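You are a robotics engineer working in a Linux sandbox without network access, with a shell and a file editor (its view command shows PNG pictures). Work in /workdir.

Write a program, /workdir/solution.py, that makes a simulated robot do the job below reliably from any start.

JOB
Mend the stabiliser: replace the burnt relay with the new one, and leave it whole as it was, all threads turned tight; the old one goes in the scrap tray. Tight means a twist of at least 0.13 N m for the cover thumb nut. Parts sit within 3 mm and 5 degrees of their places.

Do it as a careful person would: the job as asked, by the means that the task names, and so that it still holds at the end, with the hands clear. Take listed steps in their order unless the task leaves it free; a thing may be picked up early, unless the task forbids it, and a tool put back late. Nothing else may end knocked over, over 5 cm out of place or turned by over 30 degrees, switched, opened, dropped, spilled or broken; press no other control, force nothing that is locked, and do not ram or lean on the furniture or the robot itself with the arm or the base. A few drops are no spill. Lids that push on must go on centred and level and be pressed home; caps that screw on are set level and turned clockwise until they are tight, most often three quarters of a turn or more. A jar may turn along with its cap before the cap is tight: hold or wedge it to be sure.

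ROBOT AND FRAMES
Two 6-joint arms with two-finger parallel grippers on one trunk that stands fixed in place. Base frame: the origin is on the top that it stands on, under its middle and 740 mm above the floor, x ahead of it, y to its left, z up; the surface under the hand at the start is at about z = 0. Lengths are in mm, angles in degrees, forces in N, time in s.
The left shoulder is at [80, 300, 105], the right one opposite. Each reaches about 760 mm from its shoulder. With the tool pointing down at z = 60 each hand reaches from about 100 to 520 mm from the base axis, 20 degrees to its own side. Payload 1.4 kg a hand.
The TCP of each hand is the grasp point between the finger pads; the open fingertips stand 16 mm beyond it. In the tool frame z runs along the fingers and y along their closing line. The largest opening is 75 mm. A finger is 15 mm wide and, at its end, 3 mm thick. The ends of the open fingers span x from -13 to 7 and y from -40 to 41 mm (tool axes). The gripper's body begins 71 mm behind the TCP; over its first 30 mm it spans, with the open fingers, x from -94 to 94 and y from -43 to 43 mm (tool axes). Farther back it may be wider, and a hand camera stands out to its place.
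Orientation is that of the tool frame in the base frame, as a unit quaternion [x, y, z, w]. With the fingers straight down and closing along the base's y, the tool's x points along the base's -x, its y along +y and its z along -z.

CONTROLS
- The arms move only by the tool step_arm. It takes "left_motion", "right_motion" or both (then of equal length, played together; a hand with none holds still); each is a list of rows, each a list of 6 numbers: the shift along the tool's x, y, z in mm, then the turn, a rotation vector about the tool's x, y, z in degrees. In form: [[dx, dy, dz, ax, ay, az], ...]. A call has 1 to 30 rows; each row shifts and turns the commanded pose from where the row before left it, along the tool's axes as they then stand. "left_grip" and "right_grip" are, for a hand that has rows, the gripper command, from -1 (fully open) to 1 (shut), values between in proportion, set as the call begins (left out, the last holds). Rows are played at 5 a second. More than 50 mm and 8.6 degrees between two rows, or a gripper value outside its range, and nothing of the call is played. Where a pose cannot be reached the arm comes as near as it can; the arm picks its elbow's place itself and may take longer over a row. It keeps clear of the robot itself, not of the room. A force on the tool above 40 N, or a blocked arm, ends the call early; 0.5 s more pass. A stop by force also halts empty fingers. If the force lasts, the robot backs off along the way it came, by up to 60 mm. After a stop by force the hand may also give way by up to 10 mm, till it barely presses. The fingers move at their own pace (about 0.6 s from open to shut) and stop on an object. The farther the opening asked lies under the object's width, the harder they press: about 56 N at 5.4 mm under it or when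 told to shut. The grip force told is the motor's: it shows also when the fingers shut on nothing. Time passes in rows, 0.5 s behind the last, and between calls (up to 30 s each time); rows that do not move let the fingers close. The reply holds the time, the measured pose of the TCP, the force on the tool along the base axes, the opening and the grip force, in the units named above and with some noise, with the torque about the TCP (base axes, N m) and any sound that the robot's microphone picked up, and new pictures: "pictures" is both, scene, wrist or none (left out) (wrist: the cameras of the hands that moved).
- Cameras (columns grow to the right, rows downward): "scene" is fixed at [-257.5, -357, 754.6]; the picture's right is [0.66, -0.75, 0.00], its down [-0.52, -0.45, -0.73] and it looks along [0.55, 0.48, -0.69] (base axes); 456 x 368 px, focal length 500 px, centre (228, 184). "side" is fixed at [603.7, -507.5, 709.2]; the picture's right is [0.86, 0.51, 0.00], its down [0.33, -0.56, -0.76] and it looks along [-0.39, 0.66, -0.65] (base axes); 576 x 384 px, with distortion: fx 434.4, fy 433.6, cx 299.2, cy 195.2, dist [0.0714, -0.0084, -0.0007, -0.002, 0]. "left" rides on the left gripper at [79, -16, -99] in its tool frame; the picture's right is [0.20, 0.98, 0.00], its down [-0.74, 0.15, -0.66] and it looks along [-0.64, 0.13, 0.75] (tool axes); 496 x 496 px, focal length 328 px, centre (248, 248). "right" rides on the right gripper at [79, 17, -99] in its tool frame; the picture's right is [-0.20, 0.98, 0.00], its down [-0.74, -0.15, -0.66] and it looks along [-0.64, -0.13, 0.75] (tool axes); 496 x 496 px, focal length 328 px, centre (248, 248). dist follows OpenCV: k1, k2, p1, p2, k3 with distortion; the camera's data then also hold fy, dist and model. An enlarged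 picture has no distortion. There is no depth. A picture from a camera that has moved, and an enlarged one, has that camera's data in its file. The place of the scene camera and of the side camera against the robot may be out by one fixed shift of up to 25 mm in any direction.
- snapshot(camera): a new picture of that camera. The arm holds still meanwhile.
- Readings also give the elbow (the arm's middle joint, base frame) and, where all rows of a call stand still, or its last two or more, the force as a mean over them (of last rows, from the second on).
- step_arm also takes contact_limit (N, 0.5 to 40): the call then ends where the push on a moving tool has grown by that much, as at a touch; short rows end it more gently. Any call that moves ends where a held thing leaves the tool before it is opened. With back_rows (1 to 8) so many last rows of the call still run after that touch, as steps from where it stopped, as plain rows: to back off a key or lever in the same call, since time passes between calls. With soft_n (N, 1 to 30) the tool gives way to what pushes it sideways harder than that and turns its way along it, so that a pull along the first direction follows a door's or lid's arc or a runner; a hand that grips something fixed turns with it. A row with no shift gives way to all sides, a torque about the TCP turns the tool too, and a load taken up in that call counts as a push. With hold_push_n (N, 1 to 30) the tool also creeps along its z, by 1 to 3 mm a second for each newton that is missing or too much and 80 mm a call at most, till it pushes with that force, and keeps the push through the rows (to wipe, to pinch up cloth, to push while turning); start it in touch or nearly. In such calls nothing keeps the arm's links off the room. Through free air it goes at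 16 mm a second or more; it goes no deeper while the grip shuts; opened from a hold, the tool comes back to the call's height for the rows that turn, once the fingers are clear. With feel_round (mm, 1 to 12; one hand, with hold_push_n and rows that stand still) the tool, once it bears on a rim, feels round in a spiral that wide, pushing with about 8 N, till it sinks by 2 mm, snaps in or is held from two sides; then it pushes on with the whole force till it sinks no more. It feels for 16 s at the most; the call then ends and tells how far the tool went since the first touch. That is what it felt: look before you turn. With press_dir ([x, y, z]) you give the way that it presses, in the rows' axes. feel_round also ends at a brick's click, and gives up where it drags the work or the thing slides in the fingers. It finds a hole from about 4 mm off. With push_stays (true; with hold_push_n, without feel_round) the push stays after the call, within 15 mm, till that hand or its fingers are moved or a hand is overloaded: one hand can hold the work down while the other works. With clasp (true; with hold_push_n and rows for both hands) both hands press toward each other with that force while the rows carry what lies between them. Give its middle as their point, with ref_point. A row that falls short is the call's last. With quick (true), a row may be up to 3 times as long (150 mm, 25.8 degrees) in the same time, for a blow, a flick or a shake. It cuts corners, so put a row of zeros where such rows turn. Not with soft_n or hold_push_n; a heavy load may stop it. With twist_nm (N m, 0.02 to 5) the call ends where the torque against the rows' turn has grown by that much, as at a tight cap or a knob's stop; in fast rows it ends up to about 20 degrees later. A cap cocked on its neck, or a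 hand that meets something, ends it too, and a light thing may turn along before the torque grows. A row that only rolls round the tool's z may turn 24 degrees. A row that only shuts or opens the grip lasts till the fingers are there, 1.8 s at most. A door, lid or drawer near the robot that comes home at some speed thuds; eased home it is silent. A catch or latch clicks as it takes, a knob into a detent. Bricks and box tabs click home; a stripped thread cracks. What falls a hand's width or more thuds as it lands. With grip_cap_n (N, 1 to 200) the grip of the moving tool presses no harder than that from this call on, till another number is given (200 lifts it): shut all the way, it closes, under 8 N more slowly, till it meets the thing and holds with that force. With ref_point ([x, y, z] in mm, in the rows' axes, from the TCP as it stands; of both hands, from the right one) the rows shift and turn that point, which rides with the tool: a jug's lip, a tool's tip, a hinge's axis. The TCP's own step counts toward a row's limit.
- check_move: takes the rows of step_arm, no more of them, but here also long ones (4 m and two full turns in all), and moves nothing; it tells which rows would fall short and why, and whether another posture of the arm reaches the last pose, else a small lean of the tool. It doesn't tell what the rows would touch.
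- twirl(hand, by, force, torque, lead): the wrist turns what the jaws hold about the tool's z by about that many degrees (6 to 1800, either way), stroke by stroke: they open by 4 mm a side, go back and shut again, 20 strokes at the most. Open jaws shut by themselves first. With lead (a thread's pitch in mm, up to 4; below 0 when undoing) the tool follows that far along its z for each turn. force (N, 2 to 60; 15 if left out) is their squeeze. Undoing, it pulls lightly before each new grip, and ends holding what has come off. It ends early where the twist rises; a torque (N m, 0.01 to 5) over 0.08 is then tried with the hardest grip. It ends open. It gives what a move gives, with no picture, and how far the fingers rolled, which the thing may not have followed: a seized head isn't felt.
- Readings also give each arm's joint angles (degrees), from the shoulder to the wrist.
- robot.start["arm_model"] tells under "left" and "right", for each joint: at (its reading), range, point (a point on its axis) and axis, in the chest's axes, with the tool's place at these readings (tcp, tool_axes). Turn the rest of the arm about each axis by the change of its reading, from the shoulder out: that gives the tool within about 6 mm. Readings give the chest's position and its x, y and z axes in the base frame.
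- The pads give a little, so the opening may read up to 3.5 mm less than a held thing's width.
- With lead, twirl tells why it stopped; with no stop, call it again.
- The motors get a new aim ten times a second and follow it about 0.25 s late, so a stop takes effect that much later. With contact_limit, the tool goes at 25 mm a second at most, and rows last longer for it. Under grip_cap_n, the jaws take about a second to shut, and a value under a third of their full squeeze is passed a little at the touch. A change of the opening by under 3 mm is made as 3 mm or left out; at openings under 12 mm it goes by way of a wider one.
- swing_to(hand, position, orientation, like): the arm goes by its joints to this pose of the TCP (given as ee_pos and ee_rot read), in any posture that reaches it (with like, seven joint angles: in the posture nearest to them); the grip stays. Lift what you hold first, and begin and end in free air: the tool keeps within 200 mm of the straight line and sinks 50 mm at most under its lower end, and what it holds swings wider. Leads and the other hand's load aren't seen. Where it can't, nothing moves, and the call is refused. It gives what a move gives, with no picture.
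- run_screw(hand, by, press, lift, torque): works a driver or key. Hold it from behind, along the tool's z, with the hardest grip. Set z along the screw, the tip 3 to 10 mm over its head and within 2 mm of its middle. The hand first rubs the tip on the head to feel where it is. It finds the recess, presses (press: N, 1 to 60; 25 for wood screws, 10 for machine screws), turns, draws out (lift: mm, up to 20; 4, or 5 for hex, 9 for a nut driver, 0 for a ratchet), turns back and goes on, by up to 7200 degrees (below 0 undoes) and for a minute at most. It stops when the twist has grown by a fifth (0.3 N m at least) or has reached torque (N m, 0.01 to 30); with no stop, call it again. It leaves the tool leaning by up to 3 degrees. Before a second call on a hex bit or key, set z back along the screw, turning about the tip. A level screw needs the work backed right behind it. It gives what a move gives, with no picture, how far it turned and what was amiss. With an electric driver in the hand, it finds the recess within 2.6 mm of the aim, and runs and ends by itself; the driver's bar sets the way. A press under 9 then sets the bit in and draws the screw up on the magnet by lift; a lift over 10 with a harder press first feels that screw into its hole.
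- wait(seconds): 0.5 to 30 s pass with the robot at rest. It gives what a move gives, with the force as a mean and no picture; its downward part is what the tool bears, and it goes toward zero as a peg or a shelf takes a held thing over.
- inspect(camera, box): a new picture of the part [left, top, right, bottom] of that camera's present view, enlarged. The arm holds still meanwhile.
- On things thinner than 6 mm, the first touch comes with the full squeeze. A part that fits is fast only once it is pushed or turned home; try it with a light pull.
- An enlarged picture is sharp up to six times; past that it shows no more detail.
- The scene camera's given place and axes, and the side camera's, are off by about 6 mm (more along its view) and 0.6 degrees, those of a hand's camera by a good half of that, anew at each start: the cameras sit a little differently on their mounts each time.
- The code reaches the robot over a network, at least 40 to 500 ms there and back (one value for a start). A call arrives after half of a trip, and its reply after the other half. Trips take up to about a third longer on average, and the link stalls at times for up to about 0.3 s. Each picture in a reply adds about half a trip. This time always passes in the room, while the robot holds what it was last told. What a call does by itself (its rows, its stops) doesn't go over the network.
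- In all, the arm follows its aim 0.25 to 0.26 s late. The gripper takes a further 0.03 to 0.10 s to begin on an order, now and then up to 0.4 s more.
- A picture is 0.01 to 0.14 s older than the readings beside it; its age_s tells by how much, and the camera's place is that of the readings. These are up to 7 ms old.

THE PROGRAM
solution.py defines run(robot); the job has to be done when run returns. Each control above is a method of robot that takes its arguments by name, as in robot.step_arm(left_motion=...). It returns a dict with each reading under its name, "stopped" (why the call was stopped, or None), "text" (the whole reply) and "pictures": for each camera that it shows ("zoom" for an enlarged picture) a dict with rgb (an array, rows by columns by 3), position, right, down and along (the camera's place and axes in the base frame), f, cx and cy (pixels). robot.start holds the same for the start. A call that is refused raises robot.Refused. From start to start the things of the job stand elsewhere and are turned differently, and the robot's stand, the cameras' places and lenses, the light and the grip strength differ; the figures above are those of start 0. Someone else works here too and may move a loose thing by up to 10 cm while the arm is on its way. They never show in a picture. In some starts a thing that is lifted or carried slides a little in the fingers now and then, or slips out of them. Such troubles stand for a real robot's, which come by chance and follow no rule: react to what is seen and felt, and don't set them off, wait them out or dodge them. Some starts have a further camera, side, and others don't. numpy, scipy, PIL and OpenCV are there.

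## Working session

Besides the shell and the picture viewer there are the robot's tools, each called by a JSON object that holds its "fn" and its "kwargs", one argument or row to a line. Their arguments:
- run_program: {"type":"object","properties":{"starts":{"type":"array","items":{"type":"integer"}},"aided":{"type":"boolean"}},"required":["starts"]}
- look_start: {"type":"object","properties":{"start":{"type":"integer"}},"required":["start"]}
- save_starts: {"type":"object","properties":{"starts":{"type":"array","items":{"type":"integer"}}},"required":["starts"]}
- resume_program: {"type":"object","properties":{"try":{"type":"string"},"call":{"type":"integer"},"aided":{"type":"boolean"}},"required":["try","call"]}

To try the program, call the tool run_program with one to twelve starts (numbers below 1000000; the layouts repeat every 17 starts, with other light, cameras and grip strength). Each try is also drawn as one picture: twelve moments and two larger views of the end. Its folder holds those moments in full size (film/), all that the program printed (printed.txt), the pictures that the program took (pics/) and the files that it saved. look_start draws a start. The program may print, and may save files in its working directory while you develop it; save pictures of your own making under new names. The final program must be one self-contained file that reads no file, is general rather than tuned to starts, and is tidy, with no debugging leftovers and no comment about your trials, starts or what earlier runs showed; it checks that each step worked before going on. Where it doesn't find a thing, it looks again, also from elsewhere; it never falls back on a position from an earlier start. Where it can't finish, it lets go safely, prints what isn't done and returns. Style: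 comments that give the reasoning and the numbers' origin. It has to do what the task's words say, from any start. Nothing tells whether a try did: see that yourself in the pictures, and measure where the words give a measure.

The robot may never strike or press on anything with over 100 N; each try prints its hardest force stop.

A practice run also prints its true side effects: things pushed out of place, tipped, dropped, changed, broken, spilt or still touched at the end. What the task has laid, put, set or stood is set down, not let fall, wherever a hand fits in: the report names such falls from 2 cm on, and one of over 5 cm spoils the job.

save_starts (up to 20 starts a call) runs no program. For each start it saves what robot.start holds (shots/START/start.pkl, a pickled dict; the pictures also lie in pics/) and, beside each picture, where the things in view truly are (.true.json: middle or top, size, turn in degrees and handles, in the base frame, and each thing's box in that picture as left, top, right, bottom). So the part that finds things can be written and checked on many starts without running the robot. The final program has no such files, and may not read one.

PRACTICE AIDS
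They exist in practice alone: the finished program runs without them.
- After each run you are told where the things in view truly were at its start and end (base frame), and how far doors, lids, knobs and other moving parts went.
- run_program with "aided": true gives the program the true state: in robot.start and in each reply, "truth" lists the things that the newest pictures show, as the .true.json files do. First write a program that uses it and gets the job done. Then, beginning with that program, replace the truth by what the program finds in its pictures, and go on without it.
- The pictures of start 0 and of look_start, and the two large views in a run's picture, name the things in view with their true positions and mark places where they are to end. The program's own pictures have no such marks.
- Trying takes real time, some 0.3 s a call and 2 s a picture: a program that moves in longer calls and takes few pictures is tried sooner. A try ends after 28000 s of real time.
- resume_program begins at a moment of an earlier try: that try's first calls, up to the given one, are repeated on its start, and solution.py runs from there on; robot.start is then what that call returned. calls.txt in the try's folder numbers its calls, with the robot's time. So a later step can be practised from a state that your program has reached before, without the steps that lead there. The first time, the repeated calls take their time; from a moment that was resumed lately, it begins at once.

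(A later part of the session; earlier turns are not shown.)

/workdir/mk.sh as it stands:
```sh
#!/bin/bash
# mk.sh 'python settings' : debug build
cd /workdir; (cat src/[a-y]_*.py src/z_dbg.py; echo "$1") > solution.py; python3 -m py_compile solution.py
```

```bash
cd /workdir && cat src/f_arm.py
```

```text
# -------------------------------------------------------------------- arms

rng = np.random.default_rng(0)
# For each thing: the jaws' reading when they hold it, and their opening beside it.
GRIPS = {"cover": (13.8, 38), "first nut": (19.7, 38), "second nut": (19.7, 38),
         "new relay": (34.3, 50), "burnt relay": (34.3, 50)}
# An arm's base is solid up to 62 mm over the whole of its thin plate.
BASE_BOXES = ((-34, -106, 0), (42, 106, 62)), ((-54, -30, 0), (60, 30, 155)), ((-32, -54, 0), (36, 54, 155))
# The joints follow their command like springs of so many N m a radian.
STIFFNESS = np.array([80, 80, 80, 10, 10, 10])


class Arm(Chain):
    """One arm. self.T is where its fingers truly are: the reading, corrected for the joints' zero
    errors, which calibrate() finds from pictures, and for their sag."""

    def __init__(self, robot, side, room, body):
        start = robot.start
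        super().__init__(start, side)
        self.robot, self.side, self.room = robot, side, room
        room.arms.append(self)
        self.mirror = 1 if side == "left" else -1
        self.set_errors(np.zeros(11))
        self.doubt = (8.0, 2.5)
        self.sounds, self.balked, self.mishaps = [], False, np.zeros((0, 6))
        self.body = body
        body.put(side, pose(self.base), BASE_BOXES)
        self.empty()
        self.note(start)
        self.whole = start["pictures"][side]
        self.mount = self.given_mount = inv(self.read) @ View(self.whole).T
        shoulder, elbow, knuckle = self.points[1:4]
        # The forearm sets out from 60 mm above the elbow; the motor of joint 5 juts out in front.
        knee = elbow + 60 * turn(-76.2 * self.axes[2]) @ unit(knuckle - elbow)
        motor = self.wrist + 55 * unit(np.cross(self.wrist - knuckle, self.axes[3]))
        self.bulk = ((1, beads(shoulder + 0.3 * (elbow - shoulder), elbow, 38, 44, 5)),
                     (2, beads(knee, knuckle, 42, 38, 6)), (3, beads(self.wrist, motor, 40, 38, 2)))

    def empty(self):
        self.held, self.grasp, self.load = None, None, np.zeros((0, 4))

    def shun(self):
        """Notes that something went wrong in this posture, so that another is chosen if there is one."""
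        self.mishaps = np.vstack([self.mishaps, self.q])

    # -- kinematics

    def levers(self, q, point=(0, 0, 0)):
        """For each joint, how a point in the tool's axes shifts (in m) and turns when the joint
        turns by a radian. That is also the joint's share in a force and a torque at the point."""
        links = np.stack(self.links(q), -3)
        points, axes = (np.einsum("...jab,jb->...ja", links[..., :3, :3], v) for v in (self.points, self.axes))
        way = carry(links[..., 5:, :, :] @ self.tool, point) - points - place(links)
        return np.concatenate([np.cross(axes, way) / 1000, axes], -1)

    def sag(self, q):
        """The gears yield to the hand's weight: degrees for each metre of its lever on a joint."""
        return self.levers(q, (-44, 0, -110))[..., 2] * [0, -1.8, 0, -4.4, -7.7, 0]

    def wound(self, q, wrench):
        """The command under which the arm holds the posture q against a force and a torque."""
        return q - np.degrees(self.levers(q) @ wrench / STIFFNESS)

    def strength(self, q):
        """The most that the hand can push up or down with. The command may lead it by about
        90 mm, and a force of 40 N would stop it."""
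        return np.minimum(0.09 / (self.levers(q)[..., 2] ** 2 / STIFFNESS).sum(-1), 36)

    def set_errors(self, errors):
        """Six zero errors, then a shift and a tilt of the whole arm. The readings have been made to
        agree with the fingers' place in the start posture, and with their pitch under its sag."""
        self.errors, self.zero = errors, errors[:6]
        home = self.forward(self.home + self.zero + self.sag(self.home))
        self.stand = pose(place(self.tool)) @ screw(np.r_[errors[6:], 0] - [0, 0, 0, 0, 0.83, 0]) @ pose(-place(home))

    def true_pose(self, q):
        return self.stand @ self.forward(q + self.zero + self.sag(q))

    def solve(self, T):
        """The joint readings that put the fingers at T, and how many degrees the joints have left
        there: below 0 where T is out of reach."""
        q, short = self.backward(inv(self.stand) @ T)
        q = q - self.zero - self.sag(q - self.zero)
        return q, np.where(short > 0, -short, self.slack(q))

    def nearest(self, T):
        """Like solve, but where joint 4 would pass its stop the hand leans outward instead."""
        for _ in range(6):
            q = self.solve(T)[0]
            lean = np.maximum(q[..., 3] - (self.high[3] - 1.5), 0)
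            if lean.max() < 0.05:
                break
            T = pose(place(T), turn(-0.75 * lean[..., None] * bearing(self.signs[0] * q[..., 0] + 90)) @ T[..., :3, :3])
        return np.clip(q, self.low + 1, self.high - 1)

    def facing(self, p, tilt=0.0, roll=0.0):
        """The pose at p with the fingers tipped away from this arm's base."""
        return tool_pose(p, heading(p - self.base), tilt, roll)

    # -- clearance

    def hand(self, opening):
        fingers = [finger_points(FINGER_BALLS, finger, opening, self.mirror) for finger in (-1, 1)]
        return np.vstack(fingers + [HAND_BALLS * [1, self.mirror, 1, 1]])

    def balls(self, q, opening=None, read=False):
        """Upper arm, forearm, wrist, hand and load; with an opening, the hand is taken to be empty.
        With read, they are where the robot believes them to be, which may be 30 mm off."""
        links = self.links(q) if read else [self.stand @ link for link in self.links(q + self.zero + self.sag(q))]
        front = (self.hand(self.opening), self.load) if opening is None else (self.hand(opening), self.load[:0])
        return [carry_balls(links[j], balls) for j, balls in self.bulk] + [
            carry_balls(links[5] @ self.tool, balls) for balls in front]

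    def bulk_now(self):
        return self.balls(self.q)

    def parking(self, yaw=18.0, tilt=22.0):
        return self.solve(self.facing(self.base + 190 * bearing(self.mirror * yaw) + 230 * EZ, tilt))[0]

    def partner(self, skip, read=False):
        """The other arm's balls. Plans skip "arms": they count on it being parked by then."""
        other = self.room.arms[self is self.room.arms[0]]
        return other.balls(other.parking(), 75, read) if "arms" in skip else other.balls(other.q, None, read)

    def own_gap(self, q, opening=None, skip=()):
        """How near the robot believes the hand to be to its body and to the other hand. It refuses
        to go on somewhere between 12 and -15 mm, for its shapes differ from these."""
        hand = carry_balls(self.forward(q), self.hand(self.opening if opening is None else opening))
        return np.minimum(self.body.gap(hand, ("table",)), ball_gap(hand, self.partner(skip, True)[3]) - 5)

    def gap(self, q, opening=None, skip=()):
        """How near the arm and its load come to the things, to the other arm and to the arm itself.
        The links' shapes are known only roughly, so they count as 12 mm nearer."""
        upper, fore, wrist, hand, load = self.balls(q, opening)
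        front = np.concatenate([hand, load], -2)
        links = np.minimum(self.room.gap(np.concatenate([fore, wrist], -2), skip),
                           self.room.gap(upper, (*skip, self.side)))
        arms = ball_gap(np.concatenate([upper, fore, wrist, front], -2), np.vstack(self.partner(skip))) - 10
        return np.min([self.room.gap(front, skip), self.body.gap(front, ("table",)), ball_gap(front, upper),
                       links - 12, arms, self.own_gap(q, opening, skip)], 0)

    def cost(self, T, opening, skip=()):
        """What speaks against working at the poses T and coming down to them from 40 mm above:
        infinite where that can't be done, else the larger the nearer to end stops and things."""
        q, slack = self.solve(T)
        cost, skip = np.full(len(T), np.inf), (*skip, "arms")
        ok = np.flatnonzero(slack > 6)
        for part in np.array_split(ok, len(ok) // 2000 + 1):
            gap = self.gap(q[part], opening, skip) if len(part) else np.zeros(0)
            part, gap = part[gap > 1], gap[gap > 1]
            if len(part):
                above = shift(z=40) @ T[part]
                high = self.nearest(above)
                fine = norm(place(self.true_pose(high)) - place(above), axis=-1) < 3
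                fine &= self.gap(high, opening, skip) > 1
                near = np.maximum(18 - self.own_gap(q[part], opening, skip), 0) / 2
                again = 8 * np.exp(-(norm(q[part, None] - self.mishaps, axis=-1) / 30) ** 2).sum(-1)
                cost[part] = np.where(fine, 6 / slack[part] + 2 / gap + near + again, np.inf)
        return cost

    def free(self, a, b, margin):
        """Whether the joints can go straight from a to b. Beside an obstacle the margin starts at
        what is there and grows with the distance."""
        way = np.linspace(a, b, int(np.clip(abs(b - a).max() / 2.5, 4, 50)) + 1)
        gap, points = self.gap(way), place(self.forward(way))
        run = np.cumsum(norm(np.diff(points, axis=0, prepend=points[:1]), axis=-1), 0)
        need = np.minimum(gap[0] + 0.15 * run, gap[-1] + 0.15 * (run[-1] - run)) - 1.5
        return (gap >= np.minimum(need, margin)).all(0)

    def branches(self, ways, reach, turning, margin):
        """Some of these ways, each made longer by a free move. Most of them draw the hand up and in."""
        n, ways = 60, [ways[k] for k in rng.integers(len(ways), size=60)]
        q = np.array([way[-1] for way in ways])
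        step = spin(z=self.signs[0] * q[:, 0]) @ pose(reach * rng.uniform([-110, -50, -10], [40, 50, 170], (n, 3)))
        via = self.nearest(pose(place(step)) @ self.true_pose(q))
        via[::2] += rng.normal(size=(n // 2, 6)) * [12 * reach, 0, 0, turning, turning, 1.5 * turning]
        good = np.flatnonzero((self.gap(via) > np.minimum(self.gap(q) + 3, margin)) & (self.slack(via) > 0))
        good = good[self.free(q[good], via[good], margin)] if len(good) else good
        return [np.vstack([ways[k], via[k]]) for k in good]

    def route(self, goal):
        """Postures that lead to the goal. If the direct way isn't free, ways branch out from both
        ends until two can be joined. They keep 14 mm off everything, or else 7 mm."""
        def length(pair):
            return norm(np.diff(np.vstack([pair[0], pair[1][::-1]]), axis=0) * [1, 1, 1, 0.6, 0.6, 0.3], axis=1).sum()

        for margin in (14.0, 7.0):
            trees = [self.q[None]], [goal[None]]
            for reach, turning in (0.4, 0), (1, 0), (1, 8), (0.4, 15), (2, 25), (0.7, 15), (1, 25), (2, 40), (1, 15):
                pairs = sorted(((a, b) for a in trees[0][-70:] for b in trees[1][-70:]), key=length)
                for a, b in pairs[:10] + pairs[10::max(1, len(pairs) // 25)]:
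                    if self.free(a[-1], b[-1], margin):
                        return np.vstack([a[1:], b[::-1]])
                for tree in trees:
                    tree += self.branches(tree, reach, turning, margin)
        raise Stuck(f"the {self.side} arm found no free way")

    # -- readings

    def note(self, reply):
        key = self.side + "_"
        self.read = pose(reply[key + "ee_pos"], Rotation.from_quat(reply[key + "ee_rot"]).as_matrix())
        self.q = np.array(reply[key + "joint angles"])[self.joints]
        self.force, self.torque = np.array(reply[key + "force"]), np.array(reply[key + "wrist_torque"])
        self.opening = reply[key + "opening"]

    def error(self):
        return self.true_pose(self.q) @ inv(self.forward(self.q))

    @property
    def T(self):
        return self.error() @ self.read

    # -- pictures

    def view_of(self, picture):
        view = View(picture)
        view.camera, view.q, view.read = self, self.q, view.T @ inv(self.given_mount)
        view.tool = self.error() @ view.read
        view.T = view.tool @ self.mount
        hulls = [finger_points(hull, finger, self.opening, self.mirror) for finger in (-1, 1) for hull in FINGER_HULLS]
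        for hull in hulls + [corners(*RAIL_BOX)]:
            view.hide(carry(view.tool, hull))
        return view

    def look(self, at=None, radius=30.0):
        """A picture from the hand's camera; with at, an enlarged one of the ball around it."""
        if at is None:
            return self.view_of(self.robot.snapshot(camera=self.side)["pictures"][self.side])
        box = zoom_box(self.whole, carry(inv(self.T @ self.mount), at), radius)
        return self.view_of(self.robot.inspect(camera=self.side, box=box)["pictures"]["zoom"])

    def viewpoints(self, target, distance, elevation, azimuth=(-180, 180), skip=()):
        """Free postures with the target in plain sight, nearest first. It shows above the
        picture's middle, for the fingers fill much of the lower half."""
        far, up, around, roll = rng.uniform(*np.array([distance, elevation, azimuth, (-180, 180)]).T, (6000, 4)).T
        ray = unit([0, -0.35, 1])
        straighten = pose(R=turn(unit(np.cross(ray, EZ)) * between(ray, EZ)))
        cameras = tool_pose(target, around + 180, 90 - up, roll) @ shift(z=-far) @ straighten
        q, slack = self.solve(cameras @ inv(self.mount))
        order = np.argsort(norm((q - self.q) * [1, 1, 1, 1, 1, 0.6], axis=1))
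        order = order[slack[order] > 3][:400]
        q, sight = q[order], np.linspace(target, place(cameras[order]), 25, axis=1)[:, 2:]
        sight = np.concatenate([sight, np.full(sight.shape[:-1] + (1,), 2.0)], -1)
        good = (self.gap(q) > 20) & (self.room.gap(sight, (*skip, "table")) > 0)
        return q[good & (ball_gap(sight, np.vstack(self.partner(skip))) > 0)]

    def find_mount(self):
        """The camera sits up to 10 mm off its given place; the fingers' outlines tell how far."""
        view = self.look()
        view.hidden[:] = 0
        fit = fit_edges([view], lambda eye: finger_shape(self.opening, self.mirror), view.tool,
                        [4, 4, 4, 0.35, 0.35, 0.35])
        if fit.quality > 0.7:
            self.mount = inv(fit.T) @ view.T
        return fit.quality > 0.7

    # -- motion

    def play(self, rows, grip=None, **options):
        options[self.side + "_motion"] = np.round(rows, 3).tolist()
        if grip is not None:
            options[self.side + "_grip"] = float(np.clip(1 - grip / 37.5, -1, 1))
        reply = self.robot.step_arm(**options)
        for arm in self.room.arms:
            arm.note(reply)
        self.sounds.append(reply.get("heard") or "")
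        if self.held and self.opening < GRIPS[self.held][0] - 5:
            name, T = self.held, self.T @ inv(self.grasp)
            self.empty()
            self.room.put(name, T)
            raise Lost(name, "slipped out of the fingers")
        self.balked = "would meet the robot's body" in reply["text"] or "leant on" in reply["text"]
        return reply["stopped"]

    def rest(self, rows=2, grip=None, **options):
        return self.play(np.zeros((rows, 6)), grip, **options)

    def trace(self, postures, start=None):
        """Plays the steps between these joint readings; tells why it stopped, if it did."""
        poses = self.forward(np.asarray(postures))
        poses = poses if start is None else np.concatenate([start[None], poses])
        rows = unscrew(inv(poses[:-1]) @ poses[1:])
        # A row may shift by 50 mm and turn by 8.6 degrees; a longer one is played in parts.
        parts = 1 + (norm(rows.reshape(-1, 2, 3), axis=2) // [49, 8.5]).max(1).astype(int)
        rows = np.repeat(rows / parts[:, None], parts, 0)
        for i in range(0, len(rows), 30):
            stopped = self.play(rows[i:i + 30])
            if stopped:
                return stopped
        return None

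    def follow(self, postures):
        """Like trace, but from the reading, which makes up for what the hand lags. The commanded
        pose is turned against the reading by up to 2 degrees, or 5 mm in 150 mm; so a longer way
        is cut into legs."""
        way = np.vstack([place(self.read), place(self.forward(np.asarray(postures)))])
        legs = min(len(postures), 1 + int(norm(np.diff(way, axis=0), axis=1).sum() // 150))
        for leg in np.array_split(postures, legs):
            stopped = self.trace(leg, self.read)
            if stopped:
                return stopped
        return None

    def straight(self, T, mm=20.0):
        """Joint readings along the straight way to T, at most mm and 6 degrees apart."""
        start = self.T
        way, twist = place(T) - place(start), rotvec(inv(start) @ T)
        n = int(np.ceil(max(norm(way) / mm, norm(twist) / 6, 1e-3)))
        k = np.arange(1, n + 1)[:, None] / n
        return self.nearest(pose(place(start) + k * way, start[:3, :3] @ turn(k * twist)))

    def move(self, T, tol=1.5, tries=4, mm=20.0):
        """Goes straight to T. The joints' friction leaves the hand a few mm short, so the rest is
        sent again until the readings are within tol (mm, and half as many degrees)."""
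        for _ in range(tries):
            postures = self.straight(T, mm)
            stopped = self.follow(postures)
            if stopped:
                return stopped
            miss = unscrew(inv(self.read) @ self.forward(postures[-1]))
            if norm(miss[:3]) < tol and norm(miss[3:]) < max(tol / 2, 0.6):
                break
        return None

    def rolled(self):
        """The roll of the downward hand, as facing() counts it."""
        return wrap(heading(place(self.T) - self.base) + 180 - heading(self.T[:3, 0]))

    def sweep(self, poses, grip, **options):
        """Gives the jaws time to do as told, and then plays the steps between these poses as quick
        rows, which may turn by 25 degrees."""
        way = self.forward(self.nearest(poses))
        rows = [np.zeros(6)] * 2 + list(unscrew(inv(way[:-1]) @ way[1:]))
        return self.play(rows, grip, quick=True, **options)

    def lean(self, way, twist=(0, 0, 0)):
        """Puts the commanded pose further on (base axes) while the hand is held up by something."""
        row = (np.array([way, twist], float) @ self.read[:3, :3]).ravel() / 2
        return self.play([row, row, np.zeros(6), np.zeros(6)])

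    def bear(self, force, most=8.0, twist=(0, 0, 0)):
        """One step towards bearing straight down with that force, or pulling up if it is below 0.
        Each joint's spring is wound up by its share, so the soft wrist doesn't tip over. Half of
        any side load is taken off with it, which would make a fingertip slide or a plug jam."""
        felt = np.r_[self.force, self.torque]
        change = 0.5 * (np.r_[0, 0, 0, twist] - felt)
        change[2] = np.clip(force - felt[2], -most, most)
        return self.trace([self.wound(self.q, felt)] + [self.wound(self.q, felt + change)] * 3)

    def keep_bearing(self, force, steps):
        """Makes up for what the push lacks of that force, beyond the 2.5 N that friction blurs."""
        for _ in range(steps):
            if self.force[2] < force - 2.5:
                self.bear(force)

    def ease(self):
        """Takes a push or pull off, as far as it can be told from friction and a load's weight."""
        for _ in range(6):
            if not -12 < self.force[2] < 6:
                self.bear(0, 12)

    def lower(self, T, until, force, touch=0.0):
        """Sinks towards the pose T and returns the height above it at which the hand ends: under
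        until, or where it has come to bear with that force. Steps of 3 mm, always downward, keep
        the joints sliding, so that the hand also steers sideways to within half a millimetre.
        The force is judged by the way that the hand falls behind, which friction doesn't falsify;
        higher than touch, the hand may still be crossing the dead band of its joints."""
        lead, height = 0.0, self.T[2, 3] - T[2, 3]
        while height > until and lead < (2 * force if height < touch + 4 else 30):
            self.follow(self.straight(shift(z=height - 3) @ T))
            if self.balked:
                raise Stuck(f"something is in the way of the {self.side} arm")
            sunk, height = height - self.T[2, 3] + T[2, 3], self.T[2, 3] - T[2, 3]
            lead = 0.0 if sunk > 2 else lead + 3 - max(sunk, 0)
        if lead > 6:
            # Or the hand would leap down when the jaws open.
            self.lean((lead - 4) * EZ)
        return height

    def go(self, goal, pace=1.0, grip=None):
        """Goes to the joint readings goal through free air, and comes to rest there."""
        if grip is not None and abs(grip - self.opening) > 3:
            self.rest(1, grip)
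        postures = [self.q]
        for q in self.route(goal):
            way = self.forward(np.linspace(postures[-1], q, 20))
            run = norm(unscrew(inv(way[:-1]) @ way[1:]).reshape(-1, 2, 3), axis=2).sum(0)
            n = int(np.ceil(max(run[0] / 32, run[1] / 6.5, abs(q - postures[-1]).max() / 6, 1) / pace))
            postures += list(np.linspace(postures[-1], q, n + 1)[1:])
        stopped = self.follow(postures[1:] + [goal] * 2)
        if stopped:
            raise Stuck(f"the {self.side} arm was stopped on its way: {stopped}")
        if abs(self.q - goal).max() > 12:
            raise Stuck(f"the {self.side} arm didn't get where it was sent")


class Camera:
    """A fixed camera; error is the correction of its given place."""

    def __init__(self, robot, name):
        self.robot, self.name, self.whole = robot, name, robot.start["pictures"][name]
        self.error, self.doubt = np.eye(4), (14.0, 0.6)

    def look(self, at=None, radius=None):
        if at is None:
            view = View(self.robot.snapshot(camera=self.name)["pictures"][self.name])
        else:
            box = zoom_box(self.whole, carry(inv(self.error @ View(self.whole).T), at), radius)
            view = View(self.robot.inspect(camera=self.name, box=box)["pictures"]["zoom"])
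        view.T, view.camera = self.error @ view.T, self
        return view


def zoom_box(picture, Xc, radius):
    """The box around a ball at Xc (camera axes), kept inside the picture and under 6 times."""
    h, w = picture["rgb"].shape[:2]
    half = np.clip(picture["f"] * radius / max(Xc[2], 1), min(h, w) / 12, min(h, w) / 2)
    u, v = Xc[:2] / max(Xc[2], 1) * picture["f"] + [picture["cx"], picture["cy"]]
    u, v = np.clip(u, half, w - half), np.clip(v, half, h - half)
    return [int(u - half), int(v - half), int(u + half), int(v + half)]


def seen_from(view, T, mm, degrees, own=(0, 0, 0, 0, 0, 0)):
    """The uncertainty of a thing's pose T: that of the camera that shows it, and its own, which is
    given along and about the base's axes."""
    A, B = np.eye(6), np.kron(np.eye(2), T[:3, :3].T)
    A[:3, 3:] = np.cross(carry(inv(T), place(view.T)), np.eye(3)).T * np.pi / 180
    return A @ np.diag(np.repeat([mm, degrees], 3) ** 2.0) @ A.T + B @ np.diag(np.square(own, dtype=float)) @ B.T


def calibrate(sights, guess):
    """Finds the arms' errors and the stabiliser's pose on the table from sights of it: (arm, view,
    fit). Returns that pose and, for each sight, how many standard deviations it is off."""
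    arms = list(dict.fromkeys(arm for arm, _, _ in sights))
    # Play in the gears leaves about 0.4 mm and 0.12 degrees that no fixed error explains.
    weights = inv(np.linalg.cholesky([fit.cov + seen_from(view, fit.T, 0.4, 0.12) for _, view, fit in sights]))
    seen = np.array([inv(fit.T) @ view.T @ inv(view.read @ arm.mount) @ arm.forward(view.q)
                     for arm, view, fit in sights])
    owner, q = np.array([arms.index(arm) for arm, _, _ in sights]), np.array([view.q for _, view, _ in sights])

    def located(x):
        return guess @ screw(np.r_[x[0], x[1], 0, 0, 0, x[2]])

    def misses(x):
        tools = np.zeros(seen.shape)
        for k, arm in enumerate(arms):
            arm.set_errors(x[3 + 11 * k:14 + 11 * k])
            tools[owner == k] = arm.true_pose(q[owner == k])
        return np.einsum("nab,nb->na", weights, unscrew(seen @ inv(tools) @ located(x)))

    # The errors' usual sizes: half a degree at the big joints, 1 to 3 degrees at the wrist.
    spread = np.r_[30, 30, 10, np.tile([0.5, 0.5, 0.5, 2, 1.5, 2.5, 1.2, 1.2, 1.2, 0.25, 0.4], len(arms))]
    x = least_squares(lambda x: np.r_[misses(x).ravel(), x / spread],
                      np.r_[0, 0, 0, np.concatenate([arm.errors for arm in arms])], loss="soft_l1", f_scale=2).x
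    return located(x), np.sqrt((misses(x) ** 2).mean(1))
```

```bash
cd /workdir && cat src/z_dbg.py; cat runs/052_start139/printed.txt; sed -n 440,600p runs/052_start139/calls.txt | cut -c1-170
```

```text
import pickle,time,sys,traceback
np.set_printoptions(precision=1,suppress=True,linewidth=190)
import builtins
LF=[]
def print(*a,loud=False,**k):
    if not LF:LF.append(open('log.txt','w'))
    k.pop('file',None)
    if a and isinstance(a[0],str) and a[0].startswith('Trouble'):
        e=sys.exc_info()[1];a=(a[0]+' @'+'/'.join(f.name for f in traceback.extract_tb(e.__traceback__)[1:])[-70:],)
        if not isinstance(e,Stuck):builtins.print(traceback.format_exc(limit=-3));builtins.print(traceback.format_exc(),file=LF[0])
    builtins.print(*a,**k,file=LF[0],flush=True)
    if loud or a and isinstance(a[0],str) and a[0].startswith(('Trouble','NOT','== END','Not done','Done')):builtins.print(LAST.get('t'),*[x[:130] if isinstance(x,str) else x for x in a],**k)
CF=[]
LOG=[];VERB=2;RESUME=None;STOP=None;CALLS=[0];LAST={};TRUTH={}
class Proxy:
    def __init__(s,robot,start=None):s.r=robot;s.start=start or robot.start;s.Refused=robot.Refused
    def __getattr__(s,k):
        f=getattr(s.r,k)
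        def g(**kw):
            r=f(**kw);CALLS[0]+=1;LAST.update({k:r[k] for k in r if k!='pictures'})
            for t in r.get('truth',[]):
                if 'centre' in t:TRUTH[t['name']+(str(int(t['centre'][1]>TRUTH.get('voltage stabiliser',{'centre':[0,0]})['centre'][1])) if 'nut' in t['name'] else '')]=dict(t,t=r.get('t',LAST.get('t')))
            if not CF:CF.append(open('steps.txt','w'))
            if k=='step_arm':
                sd=[x for x in('left','right') if x+'_motion' in kw]
                builtins.print(CALLS[0],r['t'],stack()[-50:],*[f"{x[0]} n{len(kw[x+'_motion'])} p{r[x+'_ee_pos']} f{r[x+'_force']} o{r[x+'_opening']} q{np.round(r[x+'_joint angles']).astype(int)}" for x in sd],'|',' / '.join(l for l in r['text'].split('\n') if not l.startswith(('left_','right_','t:','chest','truth')))[:260],file=CF[0],flush=True)
            if k=='step_arm' and (r.get('stopped') or r.get('heard')):print('   !',r['t'],(r.get('stopped') or '')[:120],r.get('heard') or '',stack())
            return r
        return g
def stack():
    f=sys._getframe(1);o=[]
    while f:
        if f.f_code.co_filename==stack.__code__.co_filename and f.f_code.co_name not in('g','stack','w','run','attempt','<lambda>','<listcomp>','fit_edges','fit','play','trace','follow'):o.append(f.f_code.co_name)
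        f=f.f_back
    return '/'.join(o[::-1])
def keep(tag,v,**k):
    LOG.append(dict(tag=tag,jpg=cv2.imencode('.png',np.uint8(np.clip(v.rgb+.5,0,255)))[1] if not LOG or LOG[-1].get('id')!=id(v) else None,id=id(v),f=v.f,c=v.c,T=v.T,hidden=np.packbits(v.hidden),tool=getattr(v,'tool',None),t=LAST.get('t'),**k));HOLD[:]=[v]
HOLD=[]
def dump(): pickle.dump(LOG,open('log.pkl','wb'))
_fit=fit_edges
def fit_edges(views,shape,T,spread,search=True):
    f=_fit(views,shape,T,spread,search);fr=sys._getframe(1);name=''
    while fr and not name:name=fr.f_locals.get('name','');fr=fr.f_back
    st=stack()
    for v in views:keep(st+':'+str(name),v,fit=f.T,guess=T,spread=spread,quality=f.quality,count=f.count,edges=shape(carry(inv(f.T),place(v.T))).astype(np.float32))
    if VERB>2 or VERB>1 and 'identify' not in st and 'calibrate' not in st:print(f'   [{len(LOG)-1}]',st[-48:],name,round(f.quality,2),round(f.count),unscrew(inv(T)@f.T))
    return f
def wrap_method(cls,name,after):
    f=getattr(cls,name)
    def w(self,*a,**k):
        r=f(self,*a,**k);after(self,r,*a,**k);return r
    setattr(cls,name,w)
TN={'new relay':'new relay','burnt relay':'burnt relay','holder':'relay holder','tray':'scrap tray','cover':'stabiliser cover','chassis':'voltage stabiliser'}
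def tr(n):
    t=TRUTH.get(TN.get(n,n));return (t['centre'],t['yaw'],t['tilt']) if t else ''
wrap_method(Eyes,'find',lambda s,r,n:print('  found',n,LAST['t'],middle(n,s.room[n]),round(float(heading(s.room[n][:3,2 if abs(s.room[n][2,2])<.5 else 0]))),'truth',tr(n)))
wrap_method(Eyes,'identify',lambda s,r,c,n,spot,*x:VERB>1 and print(f'   [{len(LOG)-1}] identify',getattr(c,'name',None) or c.side,n,spot,round(r[0].merit,2),round(r[0].count),middle(n,r[1]),round(float(between(r[1][:3,2],EZ)))))
wrap_method(Eyes,'put_leaflet',lambda s,r,T,m:print('  leaflet',carry(T@inv(LEAFLET_LEAN),[94,0,0]),round(float(heading(T[:3,0]))),'truth',tr('leaflet')))
wrap_method(Eyes,'calibrate_arms',lambda s,r:print('  S',unscrew(s.room['chassis']),tr('chassis'),*[a.errors for a in s.arms],*[place(inv(a.given_mount)@a.mount) for a in s.arms]))
wrap_method(Arm,'lower',lambda s,r,T,*a:VERB>1 and print('   lower',stack()[-30:],a,unscrew(T@inv(s.T))[3:],place(s.T)-place(T),s.force))
_cc=np.corrcoef
def _c(a,b):
    r=_cc(a,b);print(f'   key {r[0,1]:.2f}',end='');return r
np.corrcoef=_c
wrap_method(Eyes,'read_key',lambda s,r,n,*a:print(' ->',n,round(float(heading(s.room[n][:3,0]))),tr(n)))
wrap_method(Job,'tighten',lambda s,r,a,n,c,roll,fr:print('  tight',r,round(fr,2),a.torque[2],a.opening,round(a.rolled()-roll)))
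wrap_method(Job,'stroke',lambda s,r,a,n,c,*x,**k:VERB>1 and print('   stroke',x,place(a.T)-c,a.force,a.torque[2],a.opening,round(a.rolled()),[t['centre'][2] for k,t in TRUTH.items() if 'nut' in k][:0]))
def gs(g):return f'b{between(g[:3,2],-EZ):.0f} {place(g)}'
wrap_method(Hands,'next_move',lambda s,r,n,t:print('  move',n,r[0].side,gs(r[1]),None if r[2] is None else place(r[2])))
wrap_method(Hands,'set_down',lambda s,r,a,g:print('  set down',place(g),round(float(between(g[:3,2],EZ)))))
wrap_method(Job,'plan_pull',lambda s,r:print('  pull',r[0].side,gs(r[1])))
wrap_method(Job,'hold_down',lambda s,r,a,l:print('  press',carry(inv(s.room['chassis'])@a.T,16*EZ),between(a.T[:3,2],-EZ).round(),round(r),a.force[2],len(a.mishaps)))
def _lean(s,r,*a):
    st=stack()
    if VERB>1:print('   bear',st[-20:],s.side[0],place(s.T),s.force,s.torque*10,s.opening,np.array([a.force[2] for a in s.room.arms if a is not s]))
wrap_method(Arm,'bear',_lean)
_fl=Eyes.find_leaflet
def _fl2(s,views):
    for v in views:keep('leaflet0',v)
    return _fl(s,views)
Eyes.find_leaflet=_fl2
def state(job):
    return dict(start=job.arms[0].robot.start,things=dict(job.room.things),table=job.room.table,calls=CALLS[0],rng=rng.bit_generator.state,
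      arms=[{k:v for k,v in a.__dict__.items() if k in('errors','mount','load','held','grasp','doubt','mishaps')} for a in job.arms],
      cams=[(c.error,c.doubt) for c in job.cameras],more={k:(v.copy() if hasattr(v,'copy') else v) for k,v in job.__dict__.items() if k not in('robot','room','arms','cameras')})
def restore(robot,st):
    j=Job(Proxy(robot,st['start']));j.room.things=st['things'];j.room.table=st['table'];CALLS[0]=st['calls'];rng.bit_generator.state=st['rng']
    for a,d in zip(j.arms,st['arms']):a.__dict__.update(d);a.set_errors(a.errors);a.note(robot.start)
    for c,(e,d) in zip(j.cameras,st['cams']):c.error,c.doubt=e,d
    LAST['t']=robot.start['t'];j.__dict__.update(st['more']);return j
def run(robot):
    states={};k0=0;LAST['t']=0
    if RESUME:
        import glob
        k0=RESUME[1];job=restore(robot,pickle.load(open(glob.glob(f'/workdir/runs/{RESUME[0]}*/states.pkl')[0],'rb'))[k0])
    else:
        st=dict(robot.start)
        if NOSIDE and drng(robot).random()<NOSIDE:st['pictures']={k:v for k,v in st['pictures'].items() if k!='side'};print('no side',loud=True)
        job=Job(Proxy(robot,st))
    steps=job.steps();t0=time.time()
    try:
        for k,(words,step) in list(enumerate(steps))[k0:STOP]:
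            states[k]=state(job);print(f'== {k} {words} call {CALLS[0]} t {LAST["t"]} real {time.time()-t0:.0f}')
            if not job.attempt(step,TRIES):
                print('NOT DONE',words);job.give_up();return
        states[k+1]=state(job);print(f'== END call {CALLS[0]} t {LAST["t"]} real {time.time()-t0:.0f}')
    finally:dump();pickle.dump(states,open('states.pkl','wb'))
TRIES=6;NOSIDE=0

DROP=0;MOVE=0;WHAT=('relay','cover');DR={}
def drng(robot):
    if 'g' not in DR:DR['g']=np.random.default_rng(int(abs(np.array(robot.start['left_ee_pos']+robot.start['right_ee_pos'])@[10,1e3,1e5,7,13,1e2])))
    return DR['g']
_play=Arm.play
def play(s,rows,grip=None,**o):
    st=stack()
    if DROP and s.held and any(w in s.held for w in WHAT) and not any(w in st for w in('pull','recover','bear','give_up')) and s.held not in DR.get('fitted',()):
        g=drng(s.robot);key=(st.split('/')[0],s.held)
        if key not in DR:DR[key]=int(g.integers(3,12)) if g.random()<DROP else -1
        DR[key]-=1
        if DR[key]==0 and 'lower' not in st:
            name=s.held;s.held=None;_play(s,rows[:2],GRIPS[name][1]+8);_play(s,np.zeros((2,6)));s.held=name
            print('DROP',name,st[-40:],middle(name,s.T@inv(s.grasp)),loud=True)
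            return _play(s,np.zeros((3,6)),0)
    return _play(s,rows,grip,**o)
Arm.play=play
_att=Job.attempt
def attempt(s,step,tries=6):
    n=getattr(step,'__name__','')
    if MOVE and n in('scrap','plug','put_cover_on','<lambda>') and 'chassis' in s.room:
        g=drng(s.arms[0].robot)
        names={'scrap':['tray'],'plug':['new relay','holder'],'put_cover_on':['cover']}.get(n,[x for x in NUTS if x not in s.fitted][:1] if 'new relay' in s.fitted else [])
        for name in names:
            if g.random()<MOVE:
                for _ in range(50):
                    T=pose(g.uniform(30,100)*bearing(g.uniform(0,360)))@s.room[name]@(np.eye(4) if 'relay' in name else spin(z=g.uniform(-15,15)))
                    if s.room.gap(carry_balls(T,balls_of(BOXES[name],10)),(name,'table'))>5:
                        print('MOVE',name,place(T)-place(s.room[name]),loud=True);s.room.put(name,T);break
    return _att(s,step,tries)
Job.attempt=attempt
_pf=Hands.push_free
def push_free(s,n):
    T=s.room[n];_pf(s,n)
    if T is not s.room[n]:print('  pushed',n,middle(n,T),middle(n,s.room[n]),tr(n))
Hands.push_free=push_free
Trouble: the new relay doesn't snap home.
Trouble: the new relay doesn't show in its place.
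Trouble: the new relay lies where no hand can take it.
Trouble: the new relay lies where no hand can take it.
Trouble: the new relay lies where no hand can take it.
Trouble: the new relay lies where no hand can take it.
Not done: plug the new relay in, put the cover on, tighten the first nut, tighten the second nut, clear the hands.
440 630.2 s step_arm
441 631.1 s step_arm
442 632.5 s step_arm
443 633.5 s step_arm
444 634.5 s step_arm
445 635.5 s step_arm
446 636.3 s step_arm
447 636.4 s inspect
448 636.7 s inspect
449 637.6 s step_arm
450 638.4 s step_arm
451 639.3 s step_arm
452 640.1 s step_arm
453 641.0 s step_arm
454 641.8 s step_arm
455 642.6 s step_arm
456 643.5 s step_arm
457 644.3 s step_arm
458 645.1 s step_arm
459 646.0 s step_arm
460 646.8 s step_arm
461 647.6 s step_arm
462 648.4 s step_arm
463 649.3 s step_arm
464 650.1 s step_arm
465 650.9 s step_arm
466 652.4 s step_arm
467 653.4 s step_arm
468 654.4 s step_arm
469 655.3 s step_arm
470 656.1 s step_arm
471 656.2 s inspect
472 656.4 s inspect
473 657.4 s step_arm
474 658.2 s step_arm
475 659.1 s step_arm
476 659.9 s step_arm
477 660.7 s step_arm
478 661.6 s step_arm
479 662.4 s step_arm
480 663.2 s step_arm
481 664.2 s step_arm
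482 665.1 s step_arm
483 666.0 s step_arm
484 666.8 s step_arm
485 667.6 s step_arm
486 668.5 s step_arm
487 669.9 s step_arm
488 670.9 s step_arm
489 672.0 s step_arm
490 672.1 s inspect
491 672.3 s inspect
492 673.2 s step_arm
493 674.1 s step_arm
494 674.9 s step_arm
495 675.8 s step_arm
496 676.6 s step_arm
497 677.4 s step_arm
498 678.3 s step_arm
499 679.1 s step_arm
500 679.9 s step_arm
501 680.8 s step_arm
502 681.6 s step_arm
503 682.4 s step_arm
504 683.3 s step_arm
505 684.1 s step_arm
506 684.9 s step_arm
507 685.8 s step_arm
508 686.6 s step_arm
509 687.4 s step_arm
510 688.2 s step_arm
511 689.7 s step_arm
512 690.9 s step_arm
513 692.1 s step_arm
514 693.4 s step_arm
515 694.6 s step_arm
516 695.8 s step_arm
517 697.1 s step_arm
518 698.3 s step_arm
519 699.5 s step_arm
520 700.8 s step_arm
521 702.0 s step_arm
522 703.4 s step_arm
523 704.9 s step_arm
524 706.3 s step_arm
525 707.5 s step_arm
526 709.0 s step_arm
527 711.4 s step_arm
528 713.7 s step_arm
529 715.9 s step_arm
530 718.1 s step_arm
531 719.2 s step_arm
532 721.4 s step_arm
533 723.5 s step_arm
534 725.3 s step_arm
535 725.4 s inspect
536 726.9 s step_arm
537 728.4 s step_arm
538 729.9 s step_arm
539 731.9 s step_arm
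540 733.9 s step_arm
541 735.7 s step_arm
542 735.8 s snapshot
543 736.2 s inspect
544 738.5 s step_arm
545 740.4 s step_arm
546 742.2 s step_arm
547 742.3 s inspect
548 742.6 s inspect
549 742.8 s snapshot
550 743.2 s inspect
551 745.8 s step_arm
552 747.6 s step_arm
553 748.6 s step_arm
554 750.6 s step_arm
555 752.2 s step_arm
556 752.4 s inspect
557 752.6 s inspect
558 753.5 s inspect
559 755.0 s step_arm
560 755.2 s inspect
561 755.4 s inspect
562 756.3 s inspect
563 759.9 s step_arm
564 761.1 s step_arm
565 762.8 s step_arm
566 764.2 s step_arm
567 765.6 s step_arm
568 765.8 s snapshot
569 766.2 s inspect
570 775.4 s step_arm
571 777.0 s step_arm
572 777.1 s inspect
573 777.4 s inspect
574 778.4 s inspect
575 780.0 s step_arm
576 780.1 s inspect
577 780.3 s inspect
578 781.3 s inspect
579 785.1 s step_arm
580 786.3 s step_arm
581 788.1 s step_arm
582 789.8 s step_arm
583 789.9 s snapshot
584 790.3 s inspect
585 793.0 s step_arm
586 794.6 s step_arm
587 794.7 s inspect
588 795.0 s inspect
589 795.8 s inspect
590 797.4 s step_arm
591 797.5 s inspect
592 797.8 s inspect
593 798.7 s inspect
594 802.2 s step_arm
595 803.5 s step_arm
596 804.9 s step_arm
597 806.3 s step_arm
598 807.7 s step_arm
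599 807.9 s snapshot
600 808.3 s inspect
```

```bash
cd /workdir && ls runs/052_start139/pics | awk -F_ '{print $1"_"$2}' | tr '\n' ' ' | cut -c1-3000; cat mont.py
```

```text
000_left.json 000_left.png 000_right.json 000_right.png 000_scene.json 000_scene.png 000_side.json 000_side.png 003_left.json 003_left.png 008_right.json 008_right.png 010_scene.json 010_scene.png 011_zoom.json 011_zoom.png 012_scene.json 012_scene.png 013_side.json 013_side.png 016_left.json 016_left.png 019_left.json 019_left.png 024_right.json 024_right.png 026_right.json 026_right.png 032_left.json 032_left.png 034_left.json 034_left.png 037_left.json 037_left.png 039_left.json 039_left.png 042_left.json 042_left.png 044_left.json 044_left.png 047_left.json 047_left.png 054_right.json 054_right.png 057_right.json 057_right.png 059_right.json 059_right.png 062_right.json 062_right.png 064_right.json 064_right.png 067_right.json 067_right.png 069_right.json 069_right.png 073_zoom.json 073_zoom.png 074_zoom.json 074_zoom.png 075_scene.json 075_scene.png 076_side.json 076_side.png 079_left.json 079_left.png 082_left.json 082_left.png 088_right.json 088_right.png 090_right.json 090_right.png 092_scene.json 092_scene.png 093_zoom.json 093_zoom.png 094_scene.json 094_scene.png 095_zoom.json 095_zoom.png 096_scene.json 096_scene.png 097_zoom.json 097_zoom.png 100_zoom.json 100_zoom.png 105_zoom.json 105_zoom.png 106_zoom.json 106_zoom.png 107_zoom.json 107_zoom.png 112_zoom.json 112_zoom.png 113_zoom.json 113_zoom.png 114_zoom.json 114_zoom.png 119_zoom.json 119_zoom.png 122_zoom.json 122_zoom.png 175_zoom.json 175_zoom.png 188_zoom.json 188_zoom.png 196_zoom.json 196_zoom.png 198_zoom.json 198_zoom.png 250_zoom.json 250_zoom.png 263_zoom.json 263_zoom.png 267_zoom.json 267_zoom.png 273_zoom.json 273_zoom.png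 289_zoom.json 289_zoom.png 299_zoom.json 299_zoom.png 307_zoom.json 307_zoom.png 308_zoom.json 308_zoom.png 314_zoom.json 314_zoom.png 315_zoom.json 315_zoom.png 319_zoom.json 319_zoom.png 325_zoom.json 325_zoom.png 366_zoom.json 366_zoom.png 367_zoom.json 367_zoom.png 369_zoom.json 369_zoom.png 386_zoom.json 386_zoom.png 387_zoom.json 387_zoom.png 393_zoom.json 393_zoom.png 394_zoom.json 394_zoom.png 395_zoom.json 395_zoom.png 398_zoom.json 398_zoom.png 406_zoom.json 406_zoom.png 415_zoom.json 415_zoom.png 416_zoom.json 416_zoom.png 419_zoom.json 419_zoom.png 420_zoom.json 420_zoom.png 439_zoom.json 439_zoom.png 440_zoom.json 440_zoom.png 444_zoom.json 444_zoom.png 452_zoom.json 452_zoom.png 461_zoom.json 461_zoom.png 462_zoom.json 462_zoom.png 467_zoom.json 467_zoom.png 468_zoom.json 468_zoom.png 491_zoom.json 491_zoom.png 492_zoom.json 492_zoom.png 516_zoom.json 516_zoom.png 517_zoom.json 517_zoom.png 535_zoom.json 535_zoom.png 536_zoom.json 536_zoom.png 581_zoom.json 581_zoom.png 589_scene.json 589_scene.png 590_zoom.json 590_zoom.png 594_zoom.json 594_zoom.png 595_zoom.json 595_zoom.png 596_scene.json 596_scene.png 597_zoom.json 597_zoom.png 603_zoom.json 603_zoom.png 604_zoom.json 604_zoom.png 605_zoom.json 605_zoom.png 607_zoom.json 607_zoom.png 608_zoom.json 608_zoom.png 609_zoom.json 609_zoom.png 615_scene.json 615_scene.png 616_zoom.js
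import sys
from PIL import Image, ImageDraw
def mont(files,out,cols,scale=1,labels=None):
    ims=[Image.open(f).convert('RGB') if isinstance(f,str) else f for f in files]
    ims=[i.resize((int(i.width*scale),int(i.height*scale)),Image.LANCZOS) for i in ims]
    w=max(i.width for i in ims);h=max(i.height for i in ims)
    rows=(len(ims)+cols-1)//cols
    M=Image.new('RGB',(w*cols,h*rows))
    for k,i in enumerate(ims):
        d=ImageDraw.Draw(i); d.text((3,3),labels[k] if labels else (files[k][-28:] if isinstance(files[k],str) else str(k)),fill=(255,255,0))
        M.paste(i,(k%cols*w,k//cols*h))
    M.save(out)
if __name__=='__main__':
    mont(sys.argv[4:],sys.argv[1],int(sys.argv[2]),float(sys.argv[3]))
```

```bash
cd /workdir && P=runs/052_start139/pics; python3 mont.py v/a.png 4 0.8 $P/{444,452,461,462,467,468,491,492,516,517,535,536}_zoom.png; ./mk.sh 'VERB=2'
```

```text
(no output)
```

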